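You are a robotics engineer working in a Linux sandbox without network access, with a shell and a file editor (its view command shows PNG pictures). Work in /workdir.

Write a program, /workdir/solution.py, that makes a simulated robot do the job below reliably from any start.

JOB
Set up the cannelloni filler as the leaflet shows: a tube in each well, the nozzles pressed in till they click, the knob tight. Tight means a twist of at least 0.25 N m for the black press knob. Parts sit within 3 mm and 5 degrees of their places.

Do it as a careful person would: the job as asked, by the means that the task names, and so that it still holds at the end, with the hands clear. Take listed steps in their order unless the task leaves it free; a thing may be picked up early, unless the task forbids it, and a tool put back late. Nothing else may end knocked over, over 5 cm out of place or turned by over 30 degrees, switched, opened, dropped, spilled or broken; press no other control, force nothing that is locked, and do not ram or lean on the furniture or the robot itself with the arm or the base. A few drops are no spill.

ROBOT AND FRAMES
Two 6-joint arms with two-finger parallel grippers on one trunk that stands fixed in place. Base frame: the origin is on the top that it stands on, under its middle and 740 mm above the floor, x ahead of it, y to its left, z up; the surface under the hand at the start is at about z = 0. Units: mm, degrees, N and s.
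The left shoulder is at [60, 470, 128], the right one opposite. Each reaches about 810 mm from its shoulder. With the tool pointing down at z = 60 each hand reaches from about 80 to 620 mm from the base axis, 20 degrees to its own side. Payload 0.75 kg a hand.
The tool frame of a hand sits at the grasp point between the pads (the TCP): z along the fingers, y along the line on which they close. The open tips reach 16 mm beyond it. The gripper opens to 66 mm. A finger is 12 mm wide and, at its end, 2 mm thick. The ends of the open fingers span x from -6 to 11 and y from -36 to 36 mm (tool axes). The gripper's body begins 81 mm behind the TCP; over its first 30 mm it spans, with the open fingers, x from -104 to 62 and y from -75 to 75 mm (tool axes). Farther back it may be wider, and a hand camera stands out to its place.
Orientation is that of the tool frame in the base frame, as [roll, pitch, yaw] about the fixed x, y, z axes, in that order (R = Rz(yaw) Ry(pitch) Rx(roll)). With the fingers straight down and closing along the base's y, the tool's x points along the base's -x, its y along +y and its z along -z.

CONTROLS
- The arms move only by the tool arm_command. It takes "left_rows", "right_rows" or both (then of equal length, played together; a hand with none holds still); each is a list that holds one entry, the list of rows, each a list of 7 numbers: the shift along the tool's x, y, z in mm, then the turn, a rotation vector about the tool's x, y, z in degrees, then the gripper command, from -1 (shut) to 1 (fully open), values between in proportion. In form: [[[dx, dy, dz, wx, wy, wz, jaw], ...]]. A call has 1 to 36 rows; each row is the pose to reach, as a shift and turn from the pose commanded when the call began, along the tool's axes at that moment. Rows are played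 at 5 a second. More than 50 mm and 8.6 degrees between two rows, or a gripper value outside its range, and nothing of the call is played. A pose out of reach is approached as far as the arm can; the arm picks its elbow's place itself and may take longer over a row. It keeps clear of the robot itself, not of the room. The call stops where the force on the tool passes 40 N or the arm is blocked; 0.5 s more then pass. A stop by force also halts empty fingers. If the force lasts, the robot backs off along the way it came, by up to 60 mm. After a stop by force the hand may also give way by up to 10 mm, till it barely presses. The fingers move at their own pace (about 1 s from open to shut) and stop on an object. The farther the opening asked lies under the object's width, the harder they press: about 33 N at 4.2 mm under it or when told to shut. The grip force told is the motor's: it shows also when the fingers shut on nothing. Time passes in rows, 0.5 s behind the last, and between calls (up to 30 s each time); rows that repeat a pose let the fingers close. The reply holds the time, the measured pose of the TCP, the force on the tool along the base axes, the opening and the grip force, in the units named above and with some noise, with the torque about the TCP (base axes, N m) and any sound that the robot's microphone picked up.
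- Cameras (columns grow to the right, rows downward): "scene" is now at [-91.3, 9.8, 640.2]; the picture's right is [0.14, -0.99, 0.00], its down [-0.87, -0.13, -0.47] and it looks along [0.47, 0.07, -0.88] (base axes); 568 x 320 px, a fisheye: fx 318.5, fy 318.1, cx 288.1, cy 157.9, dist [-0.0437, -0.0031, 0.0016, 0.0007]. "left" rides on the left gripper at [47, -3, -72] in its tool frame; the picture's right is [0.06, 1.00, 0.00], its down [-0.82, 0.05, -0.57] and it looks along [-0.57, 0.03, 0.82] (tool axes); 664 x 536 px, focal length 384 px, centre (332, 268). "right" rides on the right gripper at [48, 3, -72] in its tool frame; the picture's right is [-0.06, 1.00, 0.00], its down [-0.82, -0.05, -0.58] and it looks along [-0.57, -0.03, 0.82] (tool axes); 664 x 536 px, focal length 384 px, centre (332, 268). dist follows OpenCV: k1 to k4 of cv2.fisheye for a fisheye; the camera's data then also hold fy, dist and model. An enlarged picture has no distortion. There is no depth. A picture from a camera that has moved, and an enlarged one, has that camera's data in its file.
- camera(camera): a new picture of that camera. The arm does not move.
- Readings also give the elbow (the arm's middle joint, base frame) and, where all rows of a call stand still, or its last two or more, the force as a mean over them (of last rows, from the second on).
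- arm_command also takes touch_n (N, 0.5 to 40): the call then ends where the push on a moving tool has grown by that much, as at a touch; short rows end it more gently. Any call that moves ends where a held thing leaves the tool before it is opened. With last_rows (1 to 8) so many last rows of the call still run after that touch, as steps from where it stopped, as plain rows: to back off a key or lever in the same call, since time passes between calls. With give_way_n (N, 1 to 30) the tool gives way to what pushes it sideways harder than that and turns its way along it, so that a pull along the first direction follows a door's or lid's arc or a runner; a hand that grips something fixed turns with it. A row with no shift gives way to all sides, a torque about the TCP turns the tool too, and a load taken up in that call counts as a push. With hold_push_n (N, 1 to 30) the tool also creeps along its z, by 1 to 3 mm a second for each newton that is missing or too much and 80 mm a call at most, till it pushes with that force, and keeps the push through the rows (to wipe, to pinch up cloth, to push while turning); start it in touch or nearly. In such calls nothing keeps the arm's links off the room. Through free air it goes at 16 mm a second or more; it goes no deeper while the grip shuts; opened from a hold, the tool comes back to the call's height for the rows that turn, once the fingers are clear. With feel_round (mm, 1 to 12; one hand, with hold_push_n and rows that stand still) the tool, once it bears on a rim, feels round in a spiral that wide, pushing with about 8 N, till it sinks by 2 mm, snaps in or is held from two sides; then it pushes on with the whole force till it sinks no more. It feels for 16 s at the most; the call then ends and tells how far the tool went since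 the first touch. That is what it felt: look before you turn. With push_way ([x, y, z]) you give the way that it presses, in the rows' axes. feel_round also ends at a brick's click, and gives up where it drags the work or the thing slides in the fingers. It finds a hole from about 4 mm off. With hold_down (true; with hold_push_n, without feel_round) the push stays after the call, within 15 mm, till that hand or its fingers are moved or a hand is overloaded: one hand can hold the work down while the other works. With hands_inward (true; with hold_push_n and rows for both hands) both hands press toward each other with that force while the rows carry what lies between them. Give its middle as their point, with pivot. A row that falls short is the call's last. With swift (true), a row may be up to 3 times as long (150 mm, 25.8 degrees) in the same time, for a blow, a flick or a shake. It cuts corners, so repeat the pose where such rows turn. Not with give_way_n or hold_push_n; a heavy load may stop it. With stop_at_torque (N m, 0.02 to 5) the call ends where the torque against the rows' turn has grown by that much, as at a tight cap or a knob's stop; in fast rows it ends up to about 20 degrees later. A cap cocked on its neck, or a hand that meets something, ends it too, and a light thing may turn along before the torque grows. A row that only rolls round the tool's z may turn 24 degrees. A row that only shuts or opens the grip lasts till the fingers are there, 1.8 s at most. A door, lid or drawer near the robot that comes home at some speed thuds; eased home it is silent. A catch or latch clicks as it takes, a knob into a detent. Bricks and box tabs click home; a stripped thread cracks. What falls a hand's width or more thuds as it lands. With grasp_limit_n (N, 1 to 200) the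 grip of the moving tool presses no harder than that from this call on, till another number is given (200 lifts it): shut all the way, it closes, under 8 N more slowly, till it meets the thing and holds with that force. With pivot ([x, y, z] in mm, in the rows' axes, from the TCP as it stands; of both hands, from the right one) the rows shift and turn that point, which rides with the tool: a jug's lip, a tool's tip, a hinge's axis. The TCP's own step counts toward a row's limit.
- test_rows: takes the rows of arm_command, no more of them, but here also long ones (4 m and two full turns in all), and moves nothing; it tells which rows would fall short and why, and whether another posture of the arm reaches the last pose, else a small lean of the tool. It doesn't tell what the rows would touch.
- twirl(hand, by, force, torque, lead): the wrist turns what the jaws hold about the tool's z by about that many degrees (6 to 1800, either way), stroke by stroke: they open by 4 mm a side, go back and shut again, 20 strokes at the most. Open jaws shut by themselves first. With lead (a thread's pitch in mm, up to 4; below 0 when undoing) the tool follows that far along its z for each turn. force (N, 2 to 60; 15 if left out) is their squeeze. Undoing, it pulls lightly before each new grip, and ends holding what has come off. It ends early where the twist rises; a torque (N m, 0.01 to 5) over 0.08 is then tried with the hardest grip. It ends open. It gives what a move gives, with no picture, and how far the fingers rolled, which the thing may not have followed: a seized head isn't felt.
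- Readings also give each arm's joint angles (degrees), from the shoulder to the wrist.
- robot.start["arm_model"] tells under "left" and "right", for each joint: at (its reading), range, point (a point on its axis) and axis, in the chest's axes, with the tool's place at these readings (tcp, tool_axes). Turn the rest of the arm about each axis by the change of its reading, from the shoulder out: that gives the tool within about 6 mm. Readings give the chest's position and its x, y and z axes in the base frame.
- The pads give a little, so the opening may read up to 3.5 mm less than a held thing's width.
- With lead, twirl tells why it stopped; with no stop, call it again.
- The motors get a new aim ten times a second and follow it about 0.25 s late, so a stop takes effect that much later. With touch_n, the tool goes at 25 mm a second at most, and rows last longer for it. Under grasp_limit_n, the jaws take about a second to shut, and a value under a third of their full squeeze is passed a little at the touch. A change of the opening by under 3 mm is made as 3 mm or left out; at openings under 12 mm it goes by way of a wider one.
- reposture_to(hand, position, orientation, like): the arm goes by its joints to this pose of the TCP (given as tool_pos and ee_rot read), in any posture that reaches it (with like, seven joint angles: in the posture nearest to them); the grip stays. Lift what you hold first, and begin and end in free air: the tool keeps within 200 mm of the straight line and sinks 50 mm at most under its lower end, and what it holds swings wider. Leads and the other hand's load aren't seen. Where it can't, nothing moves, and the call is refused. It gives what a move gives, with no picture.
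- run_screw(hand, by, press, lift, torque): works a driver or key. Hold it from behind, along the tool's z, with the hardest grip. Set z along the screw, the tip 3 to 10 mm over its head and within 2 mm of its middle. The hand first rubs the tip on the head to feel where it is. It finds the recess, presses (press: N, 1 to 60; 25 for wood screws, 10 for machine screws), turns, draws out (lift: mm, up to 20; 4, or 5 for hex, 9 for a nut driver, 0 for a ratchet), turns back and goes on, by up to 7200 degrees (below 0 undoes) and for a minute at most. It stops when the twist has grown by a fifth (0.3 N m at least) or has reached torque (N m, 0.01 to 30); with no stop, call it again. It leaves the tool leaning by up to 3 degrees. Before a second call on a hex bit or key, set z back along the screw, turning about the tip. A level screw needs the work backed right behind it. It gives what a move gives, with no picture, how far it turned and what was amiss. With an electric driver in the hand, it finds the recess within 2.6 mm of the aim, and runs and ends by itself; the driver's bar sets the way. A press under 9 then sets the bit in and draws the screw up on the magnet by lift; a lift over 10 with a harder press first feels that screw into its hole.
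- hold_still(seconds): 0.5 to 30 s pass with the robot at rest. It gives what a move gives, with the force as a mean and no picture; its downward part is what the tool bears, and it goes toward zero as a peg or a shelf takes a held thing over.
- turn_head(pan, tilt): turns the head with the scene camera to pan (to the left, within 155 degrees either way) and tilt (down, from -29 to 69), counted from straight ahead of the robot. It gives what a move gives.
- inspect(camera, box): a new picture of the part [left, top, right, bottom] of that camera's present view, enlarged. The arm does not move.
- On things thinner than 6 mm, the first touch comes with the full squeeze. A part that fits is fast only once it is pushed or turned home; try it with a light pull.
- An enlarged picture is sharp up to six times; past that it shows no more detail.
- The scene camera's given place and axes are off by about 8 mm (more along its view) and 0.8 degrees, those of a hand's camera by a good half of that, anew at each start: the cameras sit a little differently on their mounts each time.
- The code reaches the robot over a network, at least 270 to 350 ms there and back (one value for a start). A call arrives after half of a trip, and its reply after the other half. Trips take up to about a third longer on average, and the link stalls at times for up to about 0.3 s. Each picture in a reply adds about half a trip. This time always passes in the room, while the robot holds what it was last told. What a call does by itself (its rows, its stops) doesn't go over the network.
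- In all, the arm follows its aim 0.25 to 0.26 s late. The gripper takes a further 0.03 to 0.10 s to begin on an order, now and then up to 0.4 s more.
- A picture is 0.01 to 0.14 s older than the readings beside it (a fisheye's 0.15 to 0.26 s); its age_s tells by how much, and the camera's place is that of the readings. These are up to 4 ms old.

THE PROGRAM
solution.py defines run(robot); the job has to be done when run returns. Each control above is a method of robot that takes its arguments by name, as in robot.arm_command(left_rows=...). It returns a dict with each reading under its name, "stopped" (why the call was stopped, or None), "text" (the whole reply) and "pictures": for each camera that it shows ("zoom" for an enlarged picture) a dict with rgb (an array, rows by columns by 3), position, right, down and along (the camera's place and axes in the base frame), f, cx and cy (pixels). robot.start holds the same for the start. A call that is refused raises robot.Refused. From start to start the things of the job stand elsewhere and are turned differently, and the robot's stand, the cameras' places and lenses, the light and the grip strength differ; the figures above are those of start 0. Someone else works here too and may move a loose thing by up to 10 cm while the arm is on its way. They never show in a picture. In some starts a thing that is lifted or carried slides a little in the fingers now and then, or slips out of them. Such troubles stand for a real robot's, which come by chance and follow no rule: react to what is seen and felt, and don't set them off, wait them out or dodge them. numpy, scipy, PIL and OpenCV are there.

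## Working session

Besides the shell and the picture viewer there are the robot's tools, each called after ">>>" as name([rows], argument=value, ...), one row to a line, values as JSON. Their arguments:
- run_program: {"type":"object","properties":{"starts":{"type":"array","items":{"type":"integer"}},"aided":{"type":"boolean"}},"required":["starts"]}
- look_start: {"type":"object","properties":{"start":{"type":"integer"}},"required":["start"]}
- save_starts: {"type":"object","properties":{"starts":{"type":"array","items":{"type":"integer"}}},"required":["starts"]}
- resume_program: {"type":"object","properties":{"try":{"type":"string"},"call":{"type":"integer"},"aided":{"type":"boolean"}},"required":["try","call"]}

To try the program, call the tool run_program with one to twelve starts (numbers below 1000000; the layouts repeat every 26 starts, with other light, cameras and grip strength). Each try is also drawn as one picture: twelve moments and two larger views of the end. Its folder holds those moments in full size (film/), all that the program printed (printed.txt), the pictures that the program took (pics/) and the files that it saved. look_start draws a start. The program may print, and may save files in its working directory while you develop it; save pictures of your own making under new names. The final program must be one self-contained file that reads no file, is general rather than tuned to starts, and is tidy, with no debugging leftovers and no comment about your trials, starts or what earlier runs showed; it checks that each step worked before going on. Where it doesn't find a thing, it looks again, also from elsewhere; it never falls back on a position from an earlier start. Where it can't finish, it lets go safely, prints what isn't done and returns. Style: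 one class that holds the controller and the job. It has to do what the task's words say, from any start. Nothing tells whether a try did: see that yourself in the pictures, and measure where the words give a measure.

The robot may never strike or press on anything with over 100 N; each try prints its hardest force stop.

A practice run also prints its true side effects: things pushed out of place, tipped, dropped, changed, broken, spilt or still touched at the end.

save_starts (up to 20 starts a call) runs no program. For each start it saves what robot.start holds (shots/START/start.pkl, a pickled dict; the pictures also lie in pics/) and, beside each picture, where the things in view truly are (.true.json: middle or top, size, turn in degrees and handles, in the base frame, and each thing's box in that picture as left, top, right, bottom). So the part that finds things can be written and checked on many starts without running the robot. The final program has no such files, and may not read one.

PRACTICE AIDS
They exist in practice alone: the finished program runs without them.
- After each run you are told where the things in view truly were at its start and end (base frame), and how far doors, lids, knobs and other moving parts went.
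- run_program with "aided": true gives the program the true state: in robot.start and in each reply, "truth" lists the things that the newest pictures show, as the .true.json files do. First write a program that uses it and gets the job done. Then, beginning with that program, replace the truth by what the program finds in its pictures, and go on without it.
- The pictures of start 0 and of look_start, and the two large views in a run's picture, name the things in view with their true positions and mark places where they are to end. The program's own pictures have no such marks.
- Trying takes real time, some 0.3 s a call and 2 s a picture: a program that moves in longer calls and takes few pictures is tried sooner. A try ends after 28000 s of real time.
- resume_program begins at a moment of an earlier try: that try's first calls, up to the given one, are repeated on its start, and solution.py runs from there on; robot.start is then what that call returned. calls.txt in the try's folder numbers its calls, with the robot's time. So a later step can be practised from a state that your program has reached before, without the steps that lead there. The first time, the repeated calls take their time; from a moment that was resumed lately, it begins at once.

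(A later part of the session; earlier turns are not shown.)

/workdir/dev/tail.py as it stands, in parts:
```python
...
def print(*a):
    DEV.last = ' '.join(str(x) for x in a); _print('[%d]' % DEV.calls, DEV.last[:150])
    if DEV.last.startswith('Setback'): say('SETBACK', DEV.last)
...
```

>>> save_starts(starts=[1080,1081,1082,1083,1084,1085,1086,1087,1088,1089,1090,1091,1092,1093,1094,1095,1096,1097,1098,1099])

```text
shots/1080: start.pkl, pics/000_scene.true.json, pics/000_right.true.json, pics/000_left.true.json
shots/1081: start.pkl, pics/000_scene.true.json, pics/000_right.true.json, pics/000_left.true.json
shots/1082: start.pkl, pics/000_scene.true.json, pics/000_right.true.json, pics/000_left.true.json
shots/1083: start.pkl, pics/000_scene.true.json, pics/000_right.true.json, pics/000_left.true.json
shots/1084: start.pkl, pics/000_scene.true.json, pics/000_right.true.json, pics/000_left.true.json
shots/1085: start.pkl, pics/000_scene.true.json, pics/000_right.true.json, pics/000_left.true.json
shots/1086: start.pkl, pics/000_scene.true.json, pics/000_right.true.json, pics/000_left.true.json
shots/1087: start.pkl, pics/000_scene.true.json, pics/000_right.true.json, pics/000_left.true.json
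shots/1088: start.pkl, pics/000_scene.true.json, pics/000_right.true.json, pics/000_left.true.json
shots/1089: start.pkl, pics/000_scene.true.json, pics/000_right.true.json, pics/000_left.true.json
shots/1090: start.pkl, pics/000_scene.true.json, pics/000_right.true.json, pics/000_left.true.json
shots/1091: start.pkl, pics/000_scene.true.json, pics/000_right.true.json, pics/000_left.true.json
shots/1092: start.pkl, pics/000_scene.true.json, pics/000_right.true.json, pics/000_left.true.json
shots/1093: start.pkl, pics/000_scene.true.json, pics/000_right.true.json, pics/000_left.true.json
shots/1094: start.pkl, pics/000_scene.true.json, pics/000_right.true.json, pics/000_left.true.json
shots/1095: start.pkl, pics/000_scene.true.json, pics/000_right.true.json, pics/000_left.true.json
shots/1096: start.pkl, pics/000_scene.true.json, pics/000_right.true.json, pics/000_left.true.json
shots/1097: start.pkl, pics/000_scene.true.json, pics/000_right.true.json, pics/000_left.true.json
shots/1098: start.pkl, pics/000_scene.true.json, pics/000_right.true.json, pics/000_left.true.json
shots/1099: start.pkl, pics/000_scene.true.json, pics/000_right.true.json, pics/000_left.true.json
```

>>> save_starts(starts=[1100,1101,1102,1103,1104,1105,1106,1107,1108,1109,1110,1111,1112,1113,1114,1115,1116,1117,1118,1119])

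```text
shots/1100: start.pkl, pics/000_scene.true.json, pics/000_right.true.json, pics/000_left.true.json
shots/1101: start.pkl, pics/000_scene.true.json, pics/000_right.true.json, pics/000_left.true.json
shots/1102: start.pkl, pics/000_scene.true.json, pics/000_right.true.json, pics/000_left.true.json
shots/1103: start.pkl, pics/000_scene.true.json, pics/000_right.true.json, pics/000_left.true.json
shots/1104: start.pkl, pics/000_scene.true.json, pics/000_right.true.json, pics/000_left.true.json
shots/1105: start.pkl, pics/000_scene.true.json, pics/000_right.true.json, pics/000_left.true.json
shots/1106: start.pkl, pics/000_scene.true.json, pics/000_right.true.json, pics/000_left.true.json
shots/1107: start.pkl, pics/000_scene.true.json, pics/000_right.true.json, pics/000_left.true.json
shots/1108: start.pkl, pics/000_scene.true.json, pics/000_right.true.json, pics/000_left.true.json
shots/1109: start.pkl, pics/000_scene.true.json, pics/000_right.true.json, pics/000_left.true.json
shots/1110: start.pkl, pics/000_scene.true.json, pics/000_right.true.json, pics/000_left.true.json
shots/1111: start.pkl, pics/000_scene.true.json, pics/000_right.true.json, pics/000_left.true.json
shots/1112: start.pkl, pics/000_scene.true.json, pics/000_right.true.json, pics/000_left.true.json
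shots/1113: start.pkl, pics/000_scene.true.json, pics/000_right.true.json, pics/000_left.true.json
shots/1114: start.pkl, pics/000_scene.true.json, pics/000_right.true.json, pics/000_left.true.json
shots/1115: start.pkl, pics/000_scene.true.json, pics/000_right.true.json, pics/000_left.true.json
shots/1116: start.pkl, pics/000_scene.true.json, pics/000_right.true.json, pics/000_left.true.json
shots/1117: start.pkl, pics/000_scene.true.json, pics/000_right.true.json, pics/000_left.true.json
shots/1118: start.pkl, pics/000_scene.true.json, pics/000_right.true.json, pics/000_left.true.json
shots/1119: start.pkl, pics/000_scene.true.json, pics/000_right.true.json, pics/000_left.true.json
```

```bash
cd /workdir && cat > dev/casts.py <<'EOF'
import glob,cv2,numpy as np
rows={}
for d in sorted(glob.glob('/workdir/shots/1???')):
    r=[]
    for c in ('scene','left','right'):
        im=cv2.imread(d+'/pics/000_%s.png'%c); hsv=cv2.cvtColor(cv2.GaussianBlur(im,(0,0),.8),cv2.COLOR_BGR2HSV)
        m=(hsv[...,0]>30)&(hsv[...,0]<95)&(hsv[...,1]>25)
        noise=np.median(abs(im.astype(float)-cv2.GaussianBlur(im.astype(float),(0,0),2))[m])
        g=cv2.GaussianBlur(im.astype(np.float32).mean(2),(0,0),.6); g2=cv2.GaussianBlur(g,(0,0),2)
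        e=lambda a:np.hypot(*np.gradient(a)); k=e(g2)>6
        r+=list(np.median(hsv[m],0))+[noise,np.percentile(e(g)[k],95)/np.percentile(e(g2)[k],95)]
    rows[int(d[-4:])]=r
S=np.array(list(rows)); A=np.array(list(rows.values()))
for j in range(15):
    o=np.argsort(A[:,j]); f=lambda I:' '.join('%d:%.3g'%(S[i],A[i,j]) for i in I)
    print(('scene','left','right')[j//5],('hue','sat','val','noise','sharp')[j%5],f(o[:3]),'| med %.3g |'%np.median(A[:,j]),f(o[-3:]))
EOF
python dev/casts.py
```

```text
scene hue 1073:44 1086:46 1021:48 | med 57 | 1028:67 1075:67 1082:71
scene sat 1053:62 1106:62 1102:62 | med 70 | 1077:83 1021:84 1105:87
scene val 1006:96 1079:96 1095:98 | med 134 | 1039:167 1050:167 1106:211
scene noise 1065:0.869 1004:0.876 1091:0.895 | med 1.31 | 1102:2.11 1024:2.11 1005:2.12
scene sharp 1079:2.04 1084:2.04 1020:2.05 | med 2.28 | 1105:2.53 1096:2.55 1051:2.57
left hue 1101:38 1004:44 1009:45 | med 53 | 1096:68 1081:71 1030:72
left sat 1037:53 1088:58 1055:59 | med 74 | 1101:91 1116:92 1004:93
left val 1082:87 1023:90 1016:94 | med 126 | 1078:165 1106:168 1071:175
left noise 1068:0.58 1002:0.599 1029:0.612 | med 1.14 | 1024:1.85 1049:1.86 1008:1.91
left sharp 1036:1.75 1068:1.78 1035:1.84 | med 2.23 | 1091:2.69 1098:2.74 1059:2.83
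right hue 1033:37 1071:40 1074:40 | med 49 | 1096:67 1081:70 1005:72
right sat 1053:58 1069:60 1044:61 | med 82 | 1074:104 1100:106 1103:109
right val 1024:67 1079:72 1105:80 | med 110 | 1107:146 1029:149 1008:154
right noise 1050:0.568 1033:0.581 1097:0.604 | med 0.977 | 1036:1.91 1098:1.91 1054:1.99
right sharp 1076:1.4 1102:1.66 1107:1.67 | med 2.08 | 1049:2.67 1052:2.68 1019:2.74
```

>>> run_program(starts=[155,1101,1033,1106,1081,1024,1073,1082,1079,1076,1037,1005], aided=true)

```text
start 155: the program ran to its end; ended at 1224 s after 523 calls; force stops 0; side effects: none; picture: runs/051_start155/film.png
truly, at the start (base frame, mm): cannelloni tube middle [504.0, 400.0, 45.0], turned -22.0 degrees; cannelloni tube middle [397.0, 445.0, 45.0], turned 10.0 degrees; cannelloni tube middle [417.0, 515.0, 45.0], turned -55.0 degrees; cannelloni tube middle [233.0, 287.0, 45.0], turned 29.0 degrees; cannelloni tube middle [156.0, 93.0, 45.0], turned -171.0 degrees; cannelloni tube middle [291.0, 267.0, 45.0], turned 36.0 degrees; black spacer sleeve middle [168.0, 340.0, 48.0], turned -96.0 degrees; white nozzle disc middle [439.0, 264.0, 15.0], turned -94.0 degrees; clear barrel middle [267.0, -461.0, 28.0], turned -75.0 degrees; blue piston middle [409.0, -251.0, 20.0], turned -82.0 degrees; red nozzle middle [172.0, -4.0, 10.0], turned -163.0 degrees; red nozzle middle [153.0, -65.0, 10.0], turned 154.0 degrees; red nozzle middle [445.0, -449.0, 10.0], turned 41.0 degrees; red nozzle middle [213.0, 208.0, 10.0], turned -94.0 degrees; red nozzle middle [455.0, -124.0, 10.0], turned 17.0 degrees; red nozzle middle [85.0, -299.0, 10.0], turned -50.0 degrees
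truly, at the end (base frame, mm): cannelloni tube middle [281.0, 34.0, 59.0], turned 150.0 degrees; cannelloni tube middle [280.0, -16.0, 59.0], turned 127.0 degrees; white nozzle disc middle [325.0, 10.0, 125.0], turned -89.0 degrees; clear barrel middle [325.0, 11.0, 145.0], turned 173.0 degrees; blue piston middle [325.0, 10.0, 160.0], turned -103.0 degrees; red nozzle middle [368.0, 36.0, 111.0], turned 61.0 degrees; red nozzle middle [282.0, -15.0, 111.0], turned -154.0 degrees; red nozzle middle [325.0, -40.0, 111.0], turned -65.0 degrees; red nozzle middle [368.0, -14.0, 111.0], turned -72.0 degrees; red nozzle middle [281.0, 35.0, 111.0], turned 154.0 degrees; black press knob middle [325.0, 10.0, 189.0], turned -117.0 degrees; nozzle block middle [265.0, -190.0, 17.0], turned -90.0 degrees
[523] The filler is set up.
[523] placed 17 cpu 82 wall 1535

start 1101: the program ran to its end; ended at 1129 s after 512 calls; force stops 0; side effects: none; picture: runs/051_start1101/film.png
truly, at the start (base frame, mm): cannelloni tube middle [149.0, 290.0, 45.0], turned 4.0 degrees; cannelloni tube middle [355.0, 120.0, 45.0], turned 91.0 degrees; cannelloni tube middle [208.0, 383.0, 45.0], turned 158.0 degrees; cannelloni tube middle [74.0, 313.0, 45.0], turned -174.0 degrees; cannelloni tube middle [306.0, 125.0, 45.0], turned 43.0 degrees; cannelloni tube middle [82.0, 12.0, 45.0], turned -153.0 degrees; black spacer sleeve middle [148.0, 146.0, 48.0], turned 107.0 degrees; white nozzle disc middle [407.0, 322.0, 15.0], turned -156.0 degrees; clear barrel middle [251.0, -502.0, 28.0], turned -43.0 degrees; blue piston middle [384.0, -247.0, 20.0], turned -88.0 degrees; red nozzle middle [36.0, -303.0, 10.0], turned -146.0 degrees; red nozzle middle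 [245.0, -363.0, 10.0], turned -58.0 degrees; red nozzle middle [118.0, -350.0, 10.0], turned -55.0 degrees; red nozzle middle [89.0, -100.0, 10.0], turned -106.0 degrees; red nozzle middle [431.0, -5.0, 10.0], turned -97.0 degrees; red nozzle middle [288.0, -227.0, 10.0], turned -88.0 degrees
truly, at the end (base frame, mm): cannelloni tube middle [231.0, -16.0, 59.0], turned 93.0 degrees; cannelloni tube middle [319.0, -16.0, 59.0], turned 107.0 degrees; cannelloni tube middle [276.0, 10.0, 59.0], turned -117.0 degrees; cannelloni tube middle [232.0, -66.0, 59.0], turned 73.0 degrees; white nozzle disc middle [275.0, -40.0, 125.0], turned -150.0 degrees; clear barrel middle [275.0, -38.0, 145.0], turned -148.0 degrees; blue piston middle [275.0, -40.0, 160.0], turned -98.0 degrees; red nozzle middle [276.0, -90.0, 111.0], turned -53.0 degrees; red nozzle middle [232.0, -65.0, 111.0], turned -130.0 degrees; red nozzle middle [319.0, -64.0, 111.0], turned -64.0 degrees; red nozzle middle [318.0, -14.0, 111.0], turned -13.0 degrees; red nozzle middle [275.0, 10.0, 111.0], turned 80.0 degrees; red nozzle middle [232.0, -15.0, 111.0], turned 83.0 degrees; black press knob middle [275.0, -40.0, 189.0], turned -84.0 degrees; nozzle block middle [215.0, -240.0, 17.0], turned -90.0 degrees
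[325] Setback: the right arm was stopped: stopped in row 34 (right hand): the held thing left the tool; the commanded pose is now the measured one.
[512] The filler is set up.
[512] placed 17 cpu 91 wall 1435

start 1033: the program ran to its end; ended at 1245 s after 518 calls; force stops 0; side effects: none; picture: runs/051_start1033/film.png
truly, at the start (base frame, mm): cannelloni tube middle [188.0, 163.0, 45.0], turned -85.0 degrees; cannelloni tube middle [244.0, 428.0, 45.0], turned -85.0 degrees; cannelloni tube middle [181.0, -71.0, 45.0], turned -119.0 degrees; cannelloni tube middle [108.0, 290.0, 45.0], turned 138.0 degrees; cannelloni tube middle [359.0, 157.0, 45.0], turned 179.0 degrees; cannelloni tube middle [313.0, 264.0, 45.0], turned -137.0 degrees; black spacer sleeve middle [263.0, 169.0, 48.0], turned -138.0 degrees; white nozzle disc middle [435.0, 401.0, 15.0], turned -20.0 degrees; clear barrel middle [327.0, -449.0, 28.0], turned 178.0 degrees; blue piston middle [427.0, -223.0, 20.0], turned 168.0 degrees; red nozzle middle [98.0, -285.0, 10.0], turned -168.0 degrees; red nozzle middle [81.0, -118.0, 10.0], turned 10.0 degrees; red nozzle middle [528.0, -370.0, 10.0], turned -25.0 degrees; red nozzle middle [475.0, -35.0, 10.0], turned 154.0 degrees; red nozzle middle [160.0, -206.0, 10.0], turned 117.0 degrees; red nozzle middle [447.0, -373.0, 10.0], turned 162.0 degrees
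truly, at the end (base frame, mm): cannelloni tube middle [283.0, 36.0, 59.0], turned 129.0 degrees; cannelloni tube middle [368.0, -15.0, 59.0], turned -173.0 degrees; cannelloni tube middle [282.0, -15.0, 59.0], turned 15.0 degrees; white nozzle disc middle [325.0, 11.0, 125.0], turned 150.0 degrees; clear barrel middle [326.0, 12.0, 145.0], turned 61.0 degrees; blue piston middle [325.0, 11.0, 160.0], turned -62.0 degrees; red nozzle middle [368.0, 36.0, 111.0], turned 73.0 degrees; red nozzle middle [325.0, 61.0, 111.0], turned 90.0 degrees; red nozzle middle [325.0, -39.0, 111.0], turned -72.0 degrees; red nozzle middle [281.0, 36.0, 111.0], turned 142.0 degrees; red nozzle middle [281.0, -14.0, 111.0], turned -147.0 degrees; red nozzle middle [368.0, -14.0, 111.0], turned -50.0 degrees; black press knob middle [325.0, 11.0, 189.0], turned 52.0 degrees; nozzle block middle [265.0, -190.0, 17.0], turned -90.0 degrees
[518] The filler is set up.
[518] placed 17 cpu 84 wall 1528

start 1106: the program ran to its end; ended at 1237 s after 534 calls; force stops 0; side effects: none; picture: runs/051_start1106/film.png
truly, at the start (base frame, mm): cannelloni tube middle [268.0, 307.0, 45.0], turned 111.0 degrees; cannelloni tube middle [470.0, 155.0, 45.0], turned 54.0 degrees; cannelloni tube middle [121.0, 323.0, 45.0], turned -128.0 degrees; cannelloni tube middle [267.0, 366.0, 45.0], turned 97.0 degrees; cannelloni tube middle [141.0, 117.0, 45.0], turned -23.0 degrees; cannelloni tube middle [330.0, 337.0, 45.0], turned 103.0 degrees; black spacer sleeve middle [352.0, 405.0, 48.0], turned -169.0 degrees; white nozzle disc middle [482.0, 327.0, 15.0], turned 83.0 degrees; clear barrel middle [305.0, -439.0, 28.0], turned -88.0 degrees; blue piston middle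 [435.0, -170.0, 20.0], turned -88.0 degrees; red nozzle middle [87.0, -228.0, 10.0], turned -115.0 degrees; red nozzle middle [154.0, -128.0, 10.0], turned 33.0 degrees; red nozzle middle [339.0, -282.0, 10.0], turned -1.0 degrees; red nozzle middle [161.0, 1.0, 10.0], turned 103.0 degrees; red nozzle middle [223.0, -294.0, 10.0], turned -165.0 degrees; red nozzle middle [437.0, -454.0, 10.0], turned 174.0 degrees
truly, at the end (base frame, mm): cannelloni tube middle [324.0, -39.0, 59.0], turned 66.0 degrees; cannelloni tube middle [281.0, 36.0, 59.0], turned 62.0 degrees; cannelloni tube middle [281.0, -16.0, 59.0], turned -23.0 degrees; white nozzle disc middle [325.0, 10.0, 125.0], turned -90.0 degrees; clear barrel middle [325.0, 11.0, 145.0], turned 161.0 degrees; blue piston middle [325.0, 10.0, 160.0], turned 27.0 degrees; red nozzle middle [282.0, -15.0, 111.0], turned -146.0 degrees; black press knob middle [325.0, 10.0, 189.0], turned -136.0 degrees; nozzle block middle [265.0, -190.0, 17.0], turned -90.0 degrees
[411] Setback: the fingers missed the knob.
[534] The filler is set up.
[534] placed 17 cpu 92 wall 1495

start 1081: the program ran to its end; ended at 1336 s after 600 calls; force stops 0; side effects: none; picture: runs/051_start1081/film.png
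truly, at the start (base frame, mm): cannelloni tube middle [289.0, 311.0, 45.0], turned -30.0 degrees; cannelloni tube middle [162.0, 207.0, 45.0], turned -174.0 degrees; cannelloni tube middle [171.0, 279.0, 45.0], turned -161.0 degrees; cannelloni tube middle [227.0, 231.0, 45.0], turned -113.0 degrees; cannelloni tube middle [239.0, 440.0, 45.0], turned 12.0 degrees; cannelloni tube middle [294.0, 185.0, 45.0], turned 23.0 degrees; black spacer sleeve middle [346.0, 421.0, 48.0], turned -89.0 degrees; white nozzle disc middle [445.0, 295.0, 15.0], turned -90.0 degrees; clear barrel middle [381.0, -361.0, 28.0], turned 95.0 degrees; blue piston middle [429.0, -152.0, 20.0], turned -9.0 degrees; red nozzle middle [272.0, -264.0, 10.0], turned -71.0 degrees; red nozzle middle [151.0, 46.0, 10.0], turned 161.0 degrees; red nozzle middle [90.0, -105.0, 10.0], turned 52.0 degrees; red nozzle middle [97.0, -208.0, 10.0], turned 31.0 degrees; red nozzle middle [476.0, 50.0, 10.0], turned -133.0 degrees; red nozzle middle [162.0, -46.0, 10.0], turned -60.0 degrees
truly, at the end (base frame, mm): cannelloni tube middle [281.0, 85.0, 59.0], turned -116.0 degrees; cannelloni tube middle [325.0, 9.0, 59.0], turned 30.0 degrees; cannelloni tube middle [282.0, 35.0, 59.0], turned -72.0 degrees; white nozzle disc middle [325.0, 60.0, 125.0], turned -90.0 degrees; clear barrel middle [325.0, 61.0, 145.0], turned 137.0 degrees; blue piston middle [325.0, 61.0, 160.0], turned -74.0 degrees; red nozzle middle [325.0, 10.0, 111.0], turned -74.0 degrees; red nozzle middle [282.0, 35.0, 111.0], turned -136.0 degrees; red nozzle middle [368.0, 36.0, 111.0], turned -131.0 degrees; black press knob middle [325.0, 60.0, 189.0], turned 133.0 degrees; nozzle block middle [265.0, -140.0, 17.0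], turned -90.0 degrees
[413] Setback: the barrel does not go in.
[600] The filler is set up.
[600] placed 17 cpu 89 wall 1617

start 1024: the program ran to its end; ended at 1177 s after 514 calls; force stops 0; side effects: none; picture: runs/051_start1024/film.png
truly, at the start (base frame, mm): cannelloni tube middle [250.0, 121.0, 45.0], turned 70.0 degrees; cannelloni tube middle [408.0, 51.0, 45.0], turned -21.0 degrees; cannelloni tube middle [387.0, 353.0, 45.0], turned 83.0 degrees; cannelloni tube middle [258.0, 182.0, 45.0], turned 24.0 degrees; cannelloni tube middle [449.0, -20.0, 45.0], turned 12.0 degrees; cannelloni tube middle [110.0, 86.0, 45.0], turned 10.0 degrees; black spacer sleeve middle [167.0, -179.0, 48.0], turned 132.0 degrees; white nozzle disc middle [416.0, 210.0, 15.0], turned 15.0 degrees; clear barrel middle [236.0, -539.0, 28.0], turned 89.0 degrees; blue piston middle [446.0, -273.0, 20.0], turned -96.0 degrees; red nozzle middle [301.0, -409.0, 10.0], turned -47.0 degrees; red nozzle middle [271.0, 33.0, 10.0], turned -9.0 degrees; red nozzle middle [16.0, -249.0, 10.0], turned -111.0 degrees; red nozzle middle [147.0, -251.0, 10.0], turned 140.0 degrees; red nozzle middle [334.0, -254.0, 10.0], turned 114.0 degrees; red nozzle middle [112.0, -128.0, 10.0], turned 171.0 degrees
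truly, at the end (base frame, mm): cannelloni tube middle [283.0, -65.0, 59.0], turned 100.0 degrees; cannelloni tube middle [369.0, -65.0, 59.0], turned -66.0 degrees; cannelloni tube middle [280.0, -115.0, 59.0], turned 111.0 degrees; cannelloni tube middle [324.0, -141.0, 59.0], turned 51.0 degrees; cannelloni tube middle [325.0, -40.0, 59.0], turned 76.0 degrees; black spacer sleeve middle [325.0, -89.0, 62.0], turned 98.0 degrees; white nozzle disc middle [325.0, -90.0, 125.0], turned -90.0 degrees; clear barrel middle [326.0, -90.0, 145.0], turned -16.0 degrees; blue piston middle [324.0, -90.0, 160.0], turned -107.0 degrees; red nozzle middle [368.0, -65.0, 111.0], turned 80.0 degrees; red nozzle middle [325.0, -140.0, 111.0], turned -65.0 degrees; red nozzle middle [368.0, -115.0, 111.0], turned -78.0 degrees; red nozzle middle [281.0, -65.0, 111.0], turned 127.0 degrees; red nozzle middle [325.0, -40.0, 111.0], turned 129.0 degrees; red nozzle middle [282.0, -115.0, 111.0], turned -144.0 degrees; black press knob middle [325.0, -90.0, 189.0], turned 129.0 degrees
[514] The filler is set up.
[514] placed 17 cpu 81 wall 1426

start 1073: the program ran to its end; ended at 1271 s after 557 calls; force stops 0; side effects: none; picture: runs/051_start1073/film.png
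truly, at the start (base frame, mm): cannelloni tube middle [370.0, 54.0, 45.0], turned 155.0 degrees; cannelloni tube middle [200.0, 58.0, 45.0], turned -161.0 degrees; cannelloni tube middle [177.0, 325.0, 45.0], turned -84.0 degrees; cannelloni tube middle [214.0, 276.0, 45.0], turned 113.0 degrees; cannelloni tube middle [406.0, 280.0, 45.0], turned -42.0 degrees; cannelloni tube middle [197.0, 224.0, 45.0], turned -160.0 degrees; black spacer sleeve middle [438.0, 106.0, 48.0], turned 65.0 degrees; white nozzle disc middle [561.0, 250.0, 15.0], turned -78.0 degrees; clear barrel middle [341.0, -483.0, 28.0], turned -34.0 degrees; blue piston middle [444.0, -290.0, 20.0], turned -85.0 degrees; red nozzle middle [466.0, -49.0, 10.0], turned -43.0 degrees; red nozzle middle [69.0, -326.0, 10.0], turned 37.0 degrees; red nozzle middle [508.0, -467.0, 10.0], turned 93.0 degrees; red nozzle middle [479.0, -153.0, 10.0], turned 116.0 degrees; red nozzle middle [196.0, -127.0, 10.0], turned 8.0 degrees; red nozzle middle [264.0, 49.0, 10.0], turned 178.0 degrees
truly, at the end (base frame, mm): cannelloni tube middle [368.0, -115.0, 59.0], turned -88.0 degrees; cannelloni tube middle [325.0, -40.0, 59.0], turned 13.0 degrees; cannelloni tube middle [282.0, -116.0, 59.0], turned -125.0 degrees; cannelloni tube middle [282.0, -65.0, 59.0], turned -99.0 degrees; white nozzle disc middle [325.0, -91.0, 125.0], turned -150.0 degrees; clear barrel middle [325.0, -90.0, 145.0], turned -155.0 degrees; blue piston middle [325.0, -90.0, 160.0], turned -85.0 degrees; red nozzle middle [368.0, -65.0, 111.0], turned 77.0 degrees; red nozzle middle [282.0, -66.0, 111.0], turned 102.0 degrees; red nozzle middle [325.0, -141.0, 111.0], turned -67.0 degrees; red nozzle middle [282.0, -116.0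, 111.0], turned -160.0 degrees; red nozzle middle [369.0, -115.0, 111.0], turned -41.0 degrees; red nozzle middle [325.0, -41.0, 111.0], turned 68.0 degrees; black press knob middle [325.0, -90.0, 189.0], turned -30.0 degrees; nozzle block middle [265.0, -290.0, 17.0], turned -90.0 degrees; filler foot middle [325.0, -90.0, 99.0], turned -90.0 degrees
[557] The filler is set up.
[557] placed 17 cpu 89 wall 1496

start 1082: the program ran to its end; ended at 1275 s after 536 calls; force stops 0; side effects: none; picture: runs/051_start1082/film.png
truly, at the start (base frame, mm): cannelloni tube middle [147.0, 336.0, 45.0], turned -78.0 degrees; cannelloni tube middle [240.0, 145.0, 45.0], turned -54.0 degrees; cannelloni tube middle [488.0, -24.0, 45.0], turned 40.0 degrees; cannelloni tube middle [301.0, 154.0, 45.0], turned -20.0 degrees; cannelloni tube middle [290.0, 215.0, 45.0], turned 176.0 degrees; cannelloni tube middle [338.0, 460.0, 45.0], turned 174.0 degrees; black spacer sleeve middle [369.0, 161.0, 48.0], turned 125.0 degrees; white nozzle disc middle [524.0, 386.0, 15.0], turned 72.0 degrees; clear barrel middle [246.0, -434.0, 28.0], turned 84.0 degrees; blue piston middle [480.0, -375.0, 20.0], turned -177.0 degrees; red nozzle middle [345.0, -191.0, 10.0], turned 174.0 degrees; red nozzle middle [340.0, -123.0, 10.0], turned 57.0 degrees; red nozzle middle [357.0, -313.0, 10.0], turned 4.0 degrees; red nozzle middle [279.0, -300.0, 10.0], turned 11.0 degrees; red nozzle middle [226.0, -287.0, 10.0], turned 108.0 degrees; red nozzle middle [447.0, -197.0, 10.0], turned 178.0 degrees
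truly, at the end (base frame, mm): cannelloni tube middle [282.0, 36.0, 59.0], turned 91.0 degrees; cannelloni tube middle [369.0, -14.0, 59.0], turned 120.0 degrees; cannelloni tube middle [282.0, -15.0, 59.0], turned -109.0 degrees; white nozzle disc middle [325.0, 10.0, 125.0], turned -90.0 degrees; clear barrel middle [326.0, 10.0, 145.0], turned -27.0 degrees; blue piston middle [325.0, 10.0, 160.0], turned -82.0 degrees; red nozzle middle [326.0, -40.0, 111.0], turned -64.0 degrees; red nozzle middle [368.0, 35.0, 111.0], turned 48.0 degrees; red nozzle middle [369.0, -15.0, 111.0], turned -34.0 degrees; red nozzle middle [325.0, 60.0, 111.0], turned 94.0 degrees; red nozzle middle [282.0, 34.0, 111.0], turned -86.0 degrees; red nozzle middle [282.0, -16.0, 111.0], turned -146.0 degrees; black press knob middle [325.0, 10.0, 189.0], turned -159.0 degrees; nozzle block middle [263.0, -193.0, 17.0], turned -90.0 degrees
[536] The filler is set up.
[536] placed 17 cpu 87 wall 1560

start 1079: the program ran to its end; ended at 1206 s after 520 calls; force stops 0; side effects: none; picture: runs/051_start1079/film.png
truly, at the start (base frame, mm): cannelloni tube middle [314.0, 340.0, 45.0], turned -168.0 degrees; cannelloni tube middle [144.0, 81.0, 45.0], turned -29.0 degrees; cannelloni tube middle [116.0, 273.0, 45.0], turned 80.0 degrees; cannelloni tube middle [109.0, 17.0, 45.0], turned -93.0 degrees; cannelloni tube middle [437.0, 387.0, 45.0], turned -78.0 degrees; cannelloni tube middle [74.0, 322.0, 45.0], turned -88.0 degrees; black spacer sleeve middle [335.0, 209.0, 48.0], turned -102.0 degrees; white nozzle disc middle [445.0, 245.0, 15.0], turned -90.0 degrees; clear barrel middle [302.0, -385.0, 28.0], turned -91.0 degrees; blue piston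 middle [435.0, -215.0, 20.0], turned -88.0 degrees; red nozzle middle [252.0, 136.0, 10.0], turned 12.0 degrees; red nozzle middle [120.0, -165.0, 10.0], turned -158.0 degrees; red nozzle middle [175.0, -85.0, 10.0], turned -21.0 degrees; red nozzle middle [466.0, -64.0, 10.0], turned -146.0 degrees; red nozzle middle [425.0, -332.0, 10.0], turned 45.0 degrees; red nozzle middle [115.0, -286.0, 10.0], turned -99.0 degrees
truly, at the end (base frame, mm): cannelloni tube middle [282.0, -15.0, 59.0], turned -115.0 degrees; cannelloni tube middle [325.0, -39.0, 59.0], turned -158.0 degrees; cannelloni tube middle [282.0, 35.0, 59.0], turned 113.0 degrees; white nozzle disc middle [325.0, 10.0, 125.0], turned -90.0 degrees; clear barrel middle [325.0, 11.0, 145.0], turned 125.0 degrees; blue piston middle [325.0, 10.0, 160.0], turned -103.0 degrees; red nozzle middle [325.0, -40.0, 111.0], turned -62.0 degrees; red nozzle middle [368.0, -14.0, 111.0], turned -47.0 degrees; red nozzle middle [281.0, 35.0, 111.0], turned 139.0 degrees; red nozzle middle [368.0, 36.0, 111.0], turned 89.0 degrees; black press knob middle [325.0, 10.0, 189.0], turned 160.0 degrees; nozzle block middle [265.0, -190.0, 17.0], turned -90.0 degrees
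[165] Setback: the disc is not where it was.
[324] Setback: the right arm was stopped: stopped in row 21 (right hand): the held thing left the tool; the commanded pose is now the measured one.
[520] The filler is set up.
[520] placed 17 cpu 98 wall 1501

start 1076: the program ran to its end; ended at 1094 s after 480 calls; force stops 0; side effects: none; picture: runs/051_start1076/film.png
truly, at the start (base frame, mm): cannelloni tube middle [250.0, 121.0, 45.0], turned 70.0 degrees; cannelloni tube middle [408.0, 51.0, 45.0], turned -21.0 degrees; cannelloni tube middle [387.0, 353.0, 45.0], turned 83.0 degrees; cannelloni tube middle [258.0, 182.0, 45.0], turned 24.0 degrees; cannelloni tube middle [449.0, -20.0, 45.0], turned 12.0 degrees; cannelloni tube middle [110.0, 86.0, 45.0], turned 10.0 degrees; black spacer sleeve middle [167.0, -179.0, 48.0], turned 132.0 degrees; white nozzle disc middle [416.0, 210.0, 15.0], turned 15.0 degrees; clear barrel middle [236.0, -539.0, 28.0], turned 89.0 degrees; blue piston middle [446.0, -273.0, 20.0], turned -96.0 degrees; red nozzle middle [301.0, -409.0, 10.0], turned -47.0 degrees; red nozzle middle [271.0, 33.0, 10.0], turned -9.0 degrees; red nozzle middle [16.0, -249.0, 10.0], turned -111.0 degrees; red nozzle middle [147.0, -251.0, 10.0], turned 140.0 degrees; red nozzle middle [334.0, -254.0, 10.0], turned 114.0 degrees; red nozzle middle [112.0, -128.0, 10.0], turned 171.0 degrees
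truly, at the end (base frame, mm): cannelloni tube middle [282.0, -115.0, 59.0], turned 159.0 degrees; cannelloni tube middle [369.0, -115.0, 59.0], turned 94.0 degrees; cannelloni tube middle [282.0, -65.0, 59.0], turned -74.0 degrees; cannelloni tube middle [367.0, -65.0, 59.0], turned 57.0 degrees; cannelloni tube middle [325.0, -139.0, 59.0], turned 51.0 degrees; cannelloni tube middle [325.0, -40.0, 59.0], turned 84.0 degrees; black spacer sleeve middle [324.0, -90.0, 62.0], turned 102.0 degrees; white nozzle disc middle [325.0, -90.0, 125.0], turned -90.0 degrees; clear barrel middle [325.0, -89.0, 145.0], turned -20.0 degrees; blue piston middle [325.0, -90.0, 160.0], turned -104.0 degrees; red nozzle middle [368.0, -65.0, 111.0], turned -71.0 degrees; red nozzle middle [325.0, -140.0, 111.0], turned -64.0 degrees; red nozzle middle [368.0, -115.0, 111.0], turned -77.0 degrees; red nozzle middle [324.0, -40.0, 111.0], turned 115.0 degrees; red nozzle middle [281.0, -115.0, 111.0], turned -151.0 degrees; red nozzle middle [281.0, -65.0, 111.0], turned 159.0 degrees
[480] The filler is set up.
[480] placed 17 cpu 83 wall 1410

start 1037: the program ran to its end; ended at 1405 s after 592 calls; force stops 0; side effects: none; picture: runs/051_start1037/film.png
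truly, at the start (base frame, mm): cannelloni tube middle [407.0, 356.0, 45.0], turned -18.0 degrees; cannelloni tube middle [296.0, 405.0, 45.0], turned 123.0 degrees; cannelloni tube middle [155.0, 282.0, 45.0], turned 115.0 degrees; cannelloni tube middle [321.0, 323.0, 45.0], turned 109.0 degrees; cannelloni tube middle [221.0, 355.0, 45.0], turned -58.0 degrees; cannelloni tube middle [76.0, 239.0, 45.0], turned -152.0 degrees; black spacer sleeve middle [236.0, 262.0, 48.0], turned -87.0 degrees; white nozzle disc middle [445.0, 245.0, 15.0], turned -90.0 degrees; clear barrel middle [283.0, -459.0, 28.0], turned 165.0 degrees; blue piston middle [401.0, -187.0, 20.0], turned -83.0 degrees; red nozzle middle [199.0, 151.0, 10.0], turned 177.0 degrees; red nozzle middle [508.0, -358.0, 10.0], turned 84.0 degrees; red nozzle middle [316.0, -314.0, 10.0], turned -124.0 degrees; red nozzle middle [184.0, 1.0, 10.0], turned -37.0 degrees; red nozzle middle [453.0, -12.0, 10.0], turned -151.0 degrees; red nozzle middle [213.0, -310.0, 10.0], turned 12.0 degrees
truly, at the end (base frame, mm): cannelloni tube middle [325.0, -40.0, 59.0], turned 56.0 degrees; cannelloni tube middle [282.0, 34.0, 59.0], turned -98.0 degrees; cannelloni tube middle [283.0, -14.0, 59.0], turned 175.0 degrees; white nozzle disc middle [325.0, 11.0, 125.0], turned -90.0 degrees; clear barrel middle [326.0, 11.0, 145.0], turned 117.0 degrees; blue piston middle [325.0, 10.0, 160.0], turned -107.0 degrees; red nozzle middle [281.0, 35.0, 111.0], turned 153.0 degrees; red nozzle middle [325.0, -39.0, 111.0], turned -68.0 degrees; red nozzle middle [368.0, -14.0, 111.0], turned -79.0 degrees; red nozzle middle [368.0, 36.0, 111.0], turned 40.0 degrees; red nozzle middle [282.0, -15.0, 111.0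], turned -156.0 degrees; black press knob middle [325.0, 10.0, 189.0], turned -139.0 degrees; nozzle block middle [265.0, -190.0, 17.0], turned -90.0 degrees
[120] Setback: the left arm was stopped: stopped in row 6 (left hand): the held thing left the tool; the commanded pose is now the measured one.
[385] Setback: the barrel is not in its place.
[413] Setback: the barrel is not in its place.
[446] Setback: the right arm was stopped: stopped in row 6 (right hand): the held thing left the tool; the commanded pose is now the measured one.
[592] The filler is set up.
[592] placed 17 cpu 124 wall 1700

start 1005: the program ran to its end; ended at 1359 s after 605 calls; force stops 0; side effects: none; picture: runs/051_start1005/film.png
truly, at the start (base frame, mm): cannelloni tube middle [184.0, -17.0, 45.0], turned 165.0 degrees; cannelloni tube middle [87.0, 327.0, 45.0], turned -115.0 degrees; cannelloni tube middle [453.0, 28.0, 45.0], turned -92.0 degrees; cannelloni tube middle [232.0, 371.0, 45.0], turned 175.0 degrees; cannelloni tube middle [262.0, 99.0, 45.0], turned 96.0 degrees; cannelloni tube middle [307.0, 351.0, 45.0], turned 73.0 degrees; black spacer sleeve middle [312.0, 204.0, 48.0], turned 149.0 degrees; white nozzle disc middle [433.0, 192.0, 15.0], turned -93.0 degrees; clear barrel middle [319.0, -448.0, 28.0], turned -90.0 degrees; blue piston middle [395.0, -245.0, 20.0], turned -87.0 degrees; red nozzle middle [426.0, -412.0, 10.0], turned 91.0 degrees; red nozzle middle [59.0, -259.0, 10.0], turned -130.0 degrees; red nozzle middle [475.0, -31.0, 10.0], turned -117.0 degrees; red nozzle middle [142.0, -185.0, 10.0], turned 107.0 degrees; red nozzle middle [531.0, -285.0, 10.0], turned 36.0 degrees; red nozzle middle [139.0, -267.0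, 10.0], turned 24.0 degrees
truly, at the end (base frame, mm): cannelloni tube middle [325.0, -90.0, 59.0], turned 139.0 degrees; cannelloni tube middle [280.0, -66.0, 59.0], turned 123.0 degrees; cannelloni tube middle [369.0, -64.0, 59.0], turned -28.0 degrees; cannelloni tube middle [326.0, 9.0, 59.0], turned -21.0 degrees; cannelloni tube middle [368.0, -15.0, 59.0], turned 137.0 degrees; cannelloni tube middle [280.0, -16.0, 59.0], turned 103.0 degrees; black spacer sleeve middle [326.0, -40.0, 62.0], turned -112.0 degrees; white nozzle disc middle [325.0, -40.0, 125.0], turned -89.0 degrees; clear barrel middle [325.0, -38.0, 145.0], turned 168.0 degrees; blue piston middle [324.0, -40.0, 160.0], turned -108.0 degrees; red nozzle middle [281.0, -15.0, 111.0], turned 161.0 degrees; red nozzle middle [282.0, -65.0, 111.0], turned 176.0 degrees; red nozzle middle [324.0, 10.0, 111.0], turned 41.0 degrees; red nozzle middle [325.0, -90.0, 111.0], turned -79.0 degrees; red nozzle middle [368.0, -64.0, 111.0], turned -38.0 degrees; red nozzle middle [368.0, -14.0, 111.0], turned 52.0 degrees
[433] Setback: the barrel does not go in.
[605] The filler is set up.
[605] placed 17 cpu 93 wall 1665
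```

```bash
cd /workdir; cat dev/lg.sh dev/ev.sh; grep -n "ADVANCE barrel" runs/051_start{1081,1005,1037}/log.txt; bash dev/lg.sh 051_start1081 355 415 190
```

```text
#!/bin/bash
# lg.sh run from to : compact log
awk -v a=$2 -v b=$3 '$1+0>=a && $1+0<=b' /workdir/runs/$1/log.txt | sed -E 's/ dq \[[^]]*\]//; s/  +/ /g; s/\[ /[/g; s/ \]/]/g; s/array//g' | cut -c1-${4:-170}
#!/bin/bash
# ev.sh run [from to]: events
awk -v a=${2:-0} -v b=${3:-99999} '$1+0>=a && $1+0<=b' /workdir/runs/$1/log.txt | grep -E "DROP|SETBACK|FOUND|RELAY|EARLY|${PAT:-xxxx}" | sed -E 's/  +/ /g; s/\[ /[/g; s/ \]/]/g; s/array//g; s/Setback: //' | cut -c1-${4:-200}
runs/051_start1081/log.txt:442:359 ADVANCE barrel cpu 75 wall 859
runs/051_start1081/log.txt:517:424 ADVANCE barrel cpu 79 wall 1054
runs/051_start1005/log.txt:451:377 ADVANCE barrel cpu 79 wall 885
runs/051_start1005/log.txt:535:444 ADVANCE barrel cpu 85 wall 1111
runs/051_start1037/log.txt:450:363 ADVANCE barrel cpu 102 wall 923
runs/051_start1037/log.txt:485:389 ADVANCE barrel cpu 106 wall 974
runs/051_start1037/log.txt:529:417 ADVANCE barrel cpu 113 wall 1032
355 TEXT arm_command None heard: snap
355 press/push l 4 pad [280.5 35.9 127.2] err [0.8 -0.6 -0.9] F [-0.2 3.7 21.9] w 22.7 26.3
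356 press/push l 4 pad [280.3 36.3 127.6] err [0.5 -0.2 -0.6] F [1.4 2.3 0.6] w 22.7 25.9
357 let_go/set_jaws l 3 pad [279.5 36.7 127.2] err [-0.8 0.3 -0.4] F [1.2 1.7 0.] w 32.5 0.1
358 let_go/glide l 7 pad [249.9 22.8 158.6] err [1.2 2.9 3.6] F [-0.3 9.5 -1.6] w 32.5 0.1
359 fit check nozzle share 0.94 n 47 [2. 0.1 -1.5 0.2 0.2 -0.]
359 fit measure_disc disc share 0.92 n 304 [1.8 -0.2 -0.2 0.1 0.3 0.3]
359 ADVANCE barrel cpu 75 wall 859
359 PLAN barrel 0.2s ('right', ([375.3, -362.6, -0.2]), 'tilt 20', 'cost 9.9', 'slot', ([0., 0., 8.]))
360 park/cross l 16 pad [381.6 419.5 287.1] err [1.2 -0.5 -0.1] F [6.7 -0.8 4.8] w 32.5 0.0
361 travel/cross r 9 pad [343.5 -424.7 84.] err [1.2 0.5 -0.1] F [1.4 0.9 3.2] w 26.3 0.1
362 fit refit barrel share 0.91 n 86 [2.1 0.9 3.8 -0.1 -0.5 -1.1]
363 pick/glide r 4 pad [339.2 -420.3 70.3] err [0.2 -0.4 0.4] F [2. 0.7 2.9] w 26.3 0.0
364 pick/glide r 6 pad [332.1 -414.5 46.1] err [-0.2 -0.5 0.7] F [0.4 -1.1 3.] w 26.3 0.0
365 pick/set_jaws r 3 pad [332.6 -413.8 45.2] err [0.4 0.7 -0.9] F [2. -0.3 4.1] w 2.0 25.7
366 lift/glide r 6 pad [329.5 -414.2 68.9] err [-2.7 0.2 -2.3] F [0.9 -0.3 -5.8] w 2.0 25.8
367 fit measure_grip barrel share 0.90 n 38 [-0.3 -0.1 -0.1 0.3 -0.2 0.2]
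368 travel/cross r 23 pad [257.8 37.2 251.8] err [0.3 -1.2 1.] F [-0.3 0.8 2.1] w 2.0 26.2
369 fit measure_grip barrel share 0.60 n 25 [-0. -0. 0.2 -0. 0.1 -0.]
369 fit measure_grip barrel share 0.85 n 35 [-0.5 0.7 0.4 -2.7 -3.9 -1.1]
369 fit measure_disc disc share 0.88 n 297 [-0.3 -0.4 -0.8 0. -0.1 -0.1]
370 put/glide r 12 pad [256.1 39.7 171.5] err [-0.5 1.7 0.1] F [5.4 9. 3.6] w 2.0 26.0
371 settle/nudge r 3 pad [255.4 38.8 171.2] err [-1.1 0.5 -0.4] F [5.6 10.4 2.4] w 2.0 25.3
372 settle/nudge r 3 pad [256. 38.3 171.1] err [-0.6 0.2 0.4] F [4.2 10.6 2.5] w 2.0 25.8
373 lower/nudge r 5 pad [254.8 39.2 169.1] err [-2.3 0.5 9.4] F [-6.1 -8.9 7.7] w 2.2 26.1
374 lower/wiggle r 22 pad [255.3 39.6 169.] err [-1.8 0.9 9.4] F [-5.6 -8.9 5.2] w 2.0 26.0
375 put/glide r 12 pad [258.2 35.6 248.] err [1.6 -2.3 -2.5] F [-5.1 -10.7 -6.4] w 2.0 26.8
376 fit measure_grip barrel share 0.87 n 40 [-0.7 -0.4 1. 0.3 -1.1 0.2]
376 fit measure_disc disc share 0.96 n 303 [-0.1 -0.8 -0.7 0.1 -0.1 0.2]
377 put/glide r 11 pad [259.3 39.5 172.3] err [1.9 1.8 -0.5] F [5.3 10.3 2.4] w 2.0 25.6
378 settle/nudge r 3 pad [255.8 37.4 171.7] err [-1.4 -0.3 -0.8] F [6.9 10.3 0.5] w 2.0 26.0
379 settle/nudge r 3 pad [256.7 38. 171.3] err [-0.6 0.3 -0.4] F [-3.2 -5.4 -2.4] w 2.0 25.9
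380 lower/nudge r 5 pad [257. 39.5 169.4] err [-0.6 1. 9.] F [-5.6 -9.1 1.7] w 2.0 26.0
381 lower/wiggle r 22 pad [256.3 39.6 168.9] err [-1.3 1.1 8.5] F [-4.5 -7.9 1.3] w 2.0 26.3
382 put/glide r 12 pad [257.7 34.6 253.2] err [0.3 -3.1 1.4] F [-5.6 -9.9 -5.7] w 2.0 26.5
383 fit measure_grip barrel share 0.82 n 37 [0.2 0. -0.4 0.1 -0.6 0.1]
383 fit measure_disc disc share 0.97 n 298 [0. -0.3 -0.7 0.1 -0.1 0.6]
384 put/glide r 11 pad [258.6 39.6 170.6] err [2.1 2.4 -1.8] F [1.5 2.7 2.9] w 2.0 26.4
385 settle/nudge r 3 pad [255.6 37.6 171.5] err [-0.8 0.4 0.6] F [6.1 9.8 0.2] w 2.0 25.4
386 settle/nudge r 3 pad [255.3 36.6 171.7] err [-1.2 -0.3 0.6] F [6.3 11.2 0.4] w 2.0 25.6
387 settle/nudge r 3 pad [257. 36.9 172.2] err [0.4 -0.2 0.6] F [-4.5 -8.5 -2.8] w 2.0 26.0
388 lower/nudge r 5 pad [256.9 38.9 169.2] err [-0.1 1.2 8.9] F [-2.8 -4.9 4.3] w 2.0 25.6
389 lower/wiggle r 22 pad [255.6 39.5 168.4] err [-1.4 1.8 8.1] F [-5.4 -9.2 1.3] w 2.0 26.0
390 put/glide r 12 pad [255.8 35.1 252.2] err [-0.7 -2.1 0.9] F [-4.8 -10.4 -6.8] w 2.0 26.0
391 fit measure_grip barrel share 0.79 n 37 [-0.3 -0. 0.3 -0.1 -0.4 -0.]
391 fit measure_disc disc share 0.96 n 290 [-1.4 -0.7 -1.4 0.1 -0.1 1.]
392 put/glide r 11 pad [258.5 36.3 170.1] err [0.9 2.1 -2.] F [1.2 3.1 2.7] w 2.0 25.7
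393 settle/nudge r 3 pad [257.4 33.6 171.9] err [-0.1 -0.3 0.2] F [6.2 10.9 0.6] w 2.0 26.1
394 lower/nudge r 5 pad [258.1 35.9 168.4] err [0. 1.1 8.4] F [-4.4 -7.3 0.8] w 2.0 25.7
395 lower/wiggle r 22 pad [258.5 35.8 165.4] err [0.5 1.1 5.4] F [-3.6 -7.4 -0.4] w 2.0 25.7
396 put/glide r 12 pad [256.8 32.3 251.3] err [-0.8 -1.9 0.2] F [-5.3 -10.3 -6.1] w 2.0 26.3
397 fit measure_grip barrel share 0.77 n 37 [-0.1 0.1 -0.1 -0.6 -0.3 -0.3]
397 fit measure_disc disc share 0.95 n 292 [-1.1 -0.4 -0.7 0.1 -0.1 -0.6]
398 put/glide r 11 pad [259. 39.4 172.8] err [0.8 1.6 0.] F [0.7 2.7 2.8] w 2.0 25.7
399 settle/nudge r 3 pad [258.1 38.2 173.6] err [-0. 0.9 0.6] F [4.8 10.5 0.7] w 2.0 25.8
400 settle/nudge r 3 pad [258.1 38.1 173.6] err [-0. 1.1 -0.1] F [5. 9.3 -0.5] w 2.0 26.5
401 settle/nudge r 3 pad [256.9 35.7 173.1] err [-1.3 -1.3 -0.6] F [6.1 10.5 0.9] w 2.0 26.5
402 settle/nudge r 3 pad [258.8 36.1 174.3] err [0.7 -1.2 1.4] F [-4.1 -6.4 -3.] w 2.0 25.9
403 settle/nudge r 3 pad [258.2 37. 173.] err [-0. -0.3 0.3] F [-3.1 -8.5 -3.2] w 2.0 26.1
404 lower/nudge r 6 pad [257.5 39.6 169.1] err [-1.2 1.3 8.1] F [-3.8 -8.2 4.2] w 2.2 26.2
405 lower/wiggle r 22 pad [256.9 40.4 168.3] err [-1.9 2.1 7.4] F [-7.7 -11.8 2.8] w 2.2 25.7
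406 put/glide r 12 pad [257.7 37.4 250.7] err [-0.4 -0.4 -1.1] F [-5.4 -9.5 -5.9] w 2.0 26.3
407 fit measure_grip barrel share 0.82 n 40 [-0.3 -0. 0.5 -0.2 -0.3 -0.1]
407 fit measure_disc disc share 0.96 n 282 [-0.6 -0.9 -1. 0. -0.1 0.1]
408 put/glide r 11 pad [255.3 39.7 179.5] err [-0.1 1.8 6.5] F [5.4 8.8 4.5] w 2.0 26.0
409 settle/nudge r 4 pad [255.9 38.4 170.7] err [0.6 0.9 -2.1] F [0.1 0.4 4.9] w 2.0 25.9
410 settle/nudge r 3 pad [256. 37.7 170.6] err [0.6 0.3 -2.] F [3.5 7.5 0.1] w 2.0 25.9
411 lower/nudge r 5 pad [255. 38. 168.9] err [-0.9 -0.1 8.1] F [-2. -3.3 8.] w 2.0 25.5
412 lower/wiggle r 22 pad [255.4 38.5 168.8] err [-0.4 0.4 8.] F [-4.9 -9.8 4.5] w 2.0 26.5
413 put/glide r 12 pad [255.2 35.6 248.2] err [-0.1 -2.3 -3.9] F [-0.2 0.3 -0.7] w 2.0 25.7
413 SETBACK Setback: the barrel does not go in.
413 RECOVER Setback: the barrel does not go in.
414 lift/glide r 4 pad [254.7 34.6 253.2] err [-0.5 -1.1 -1.7] F [-5.2 -10.1 -6.2] w 2.0 25.6
415 travel/cross r 33 pad [418.1 -349.2 70.3] err [-0.3 -0.3 1.2] F [1.1 1. 1.3] w 2.0 26.1
```

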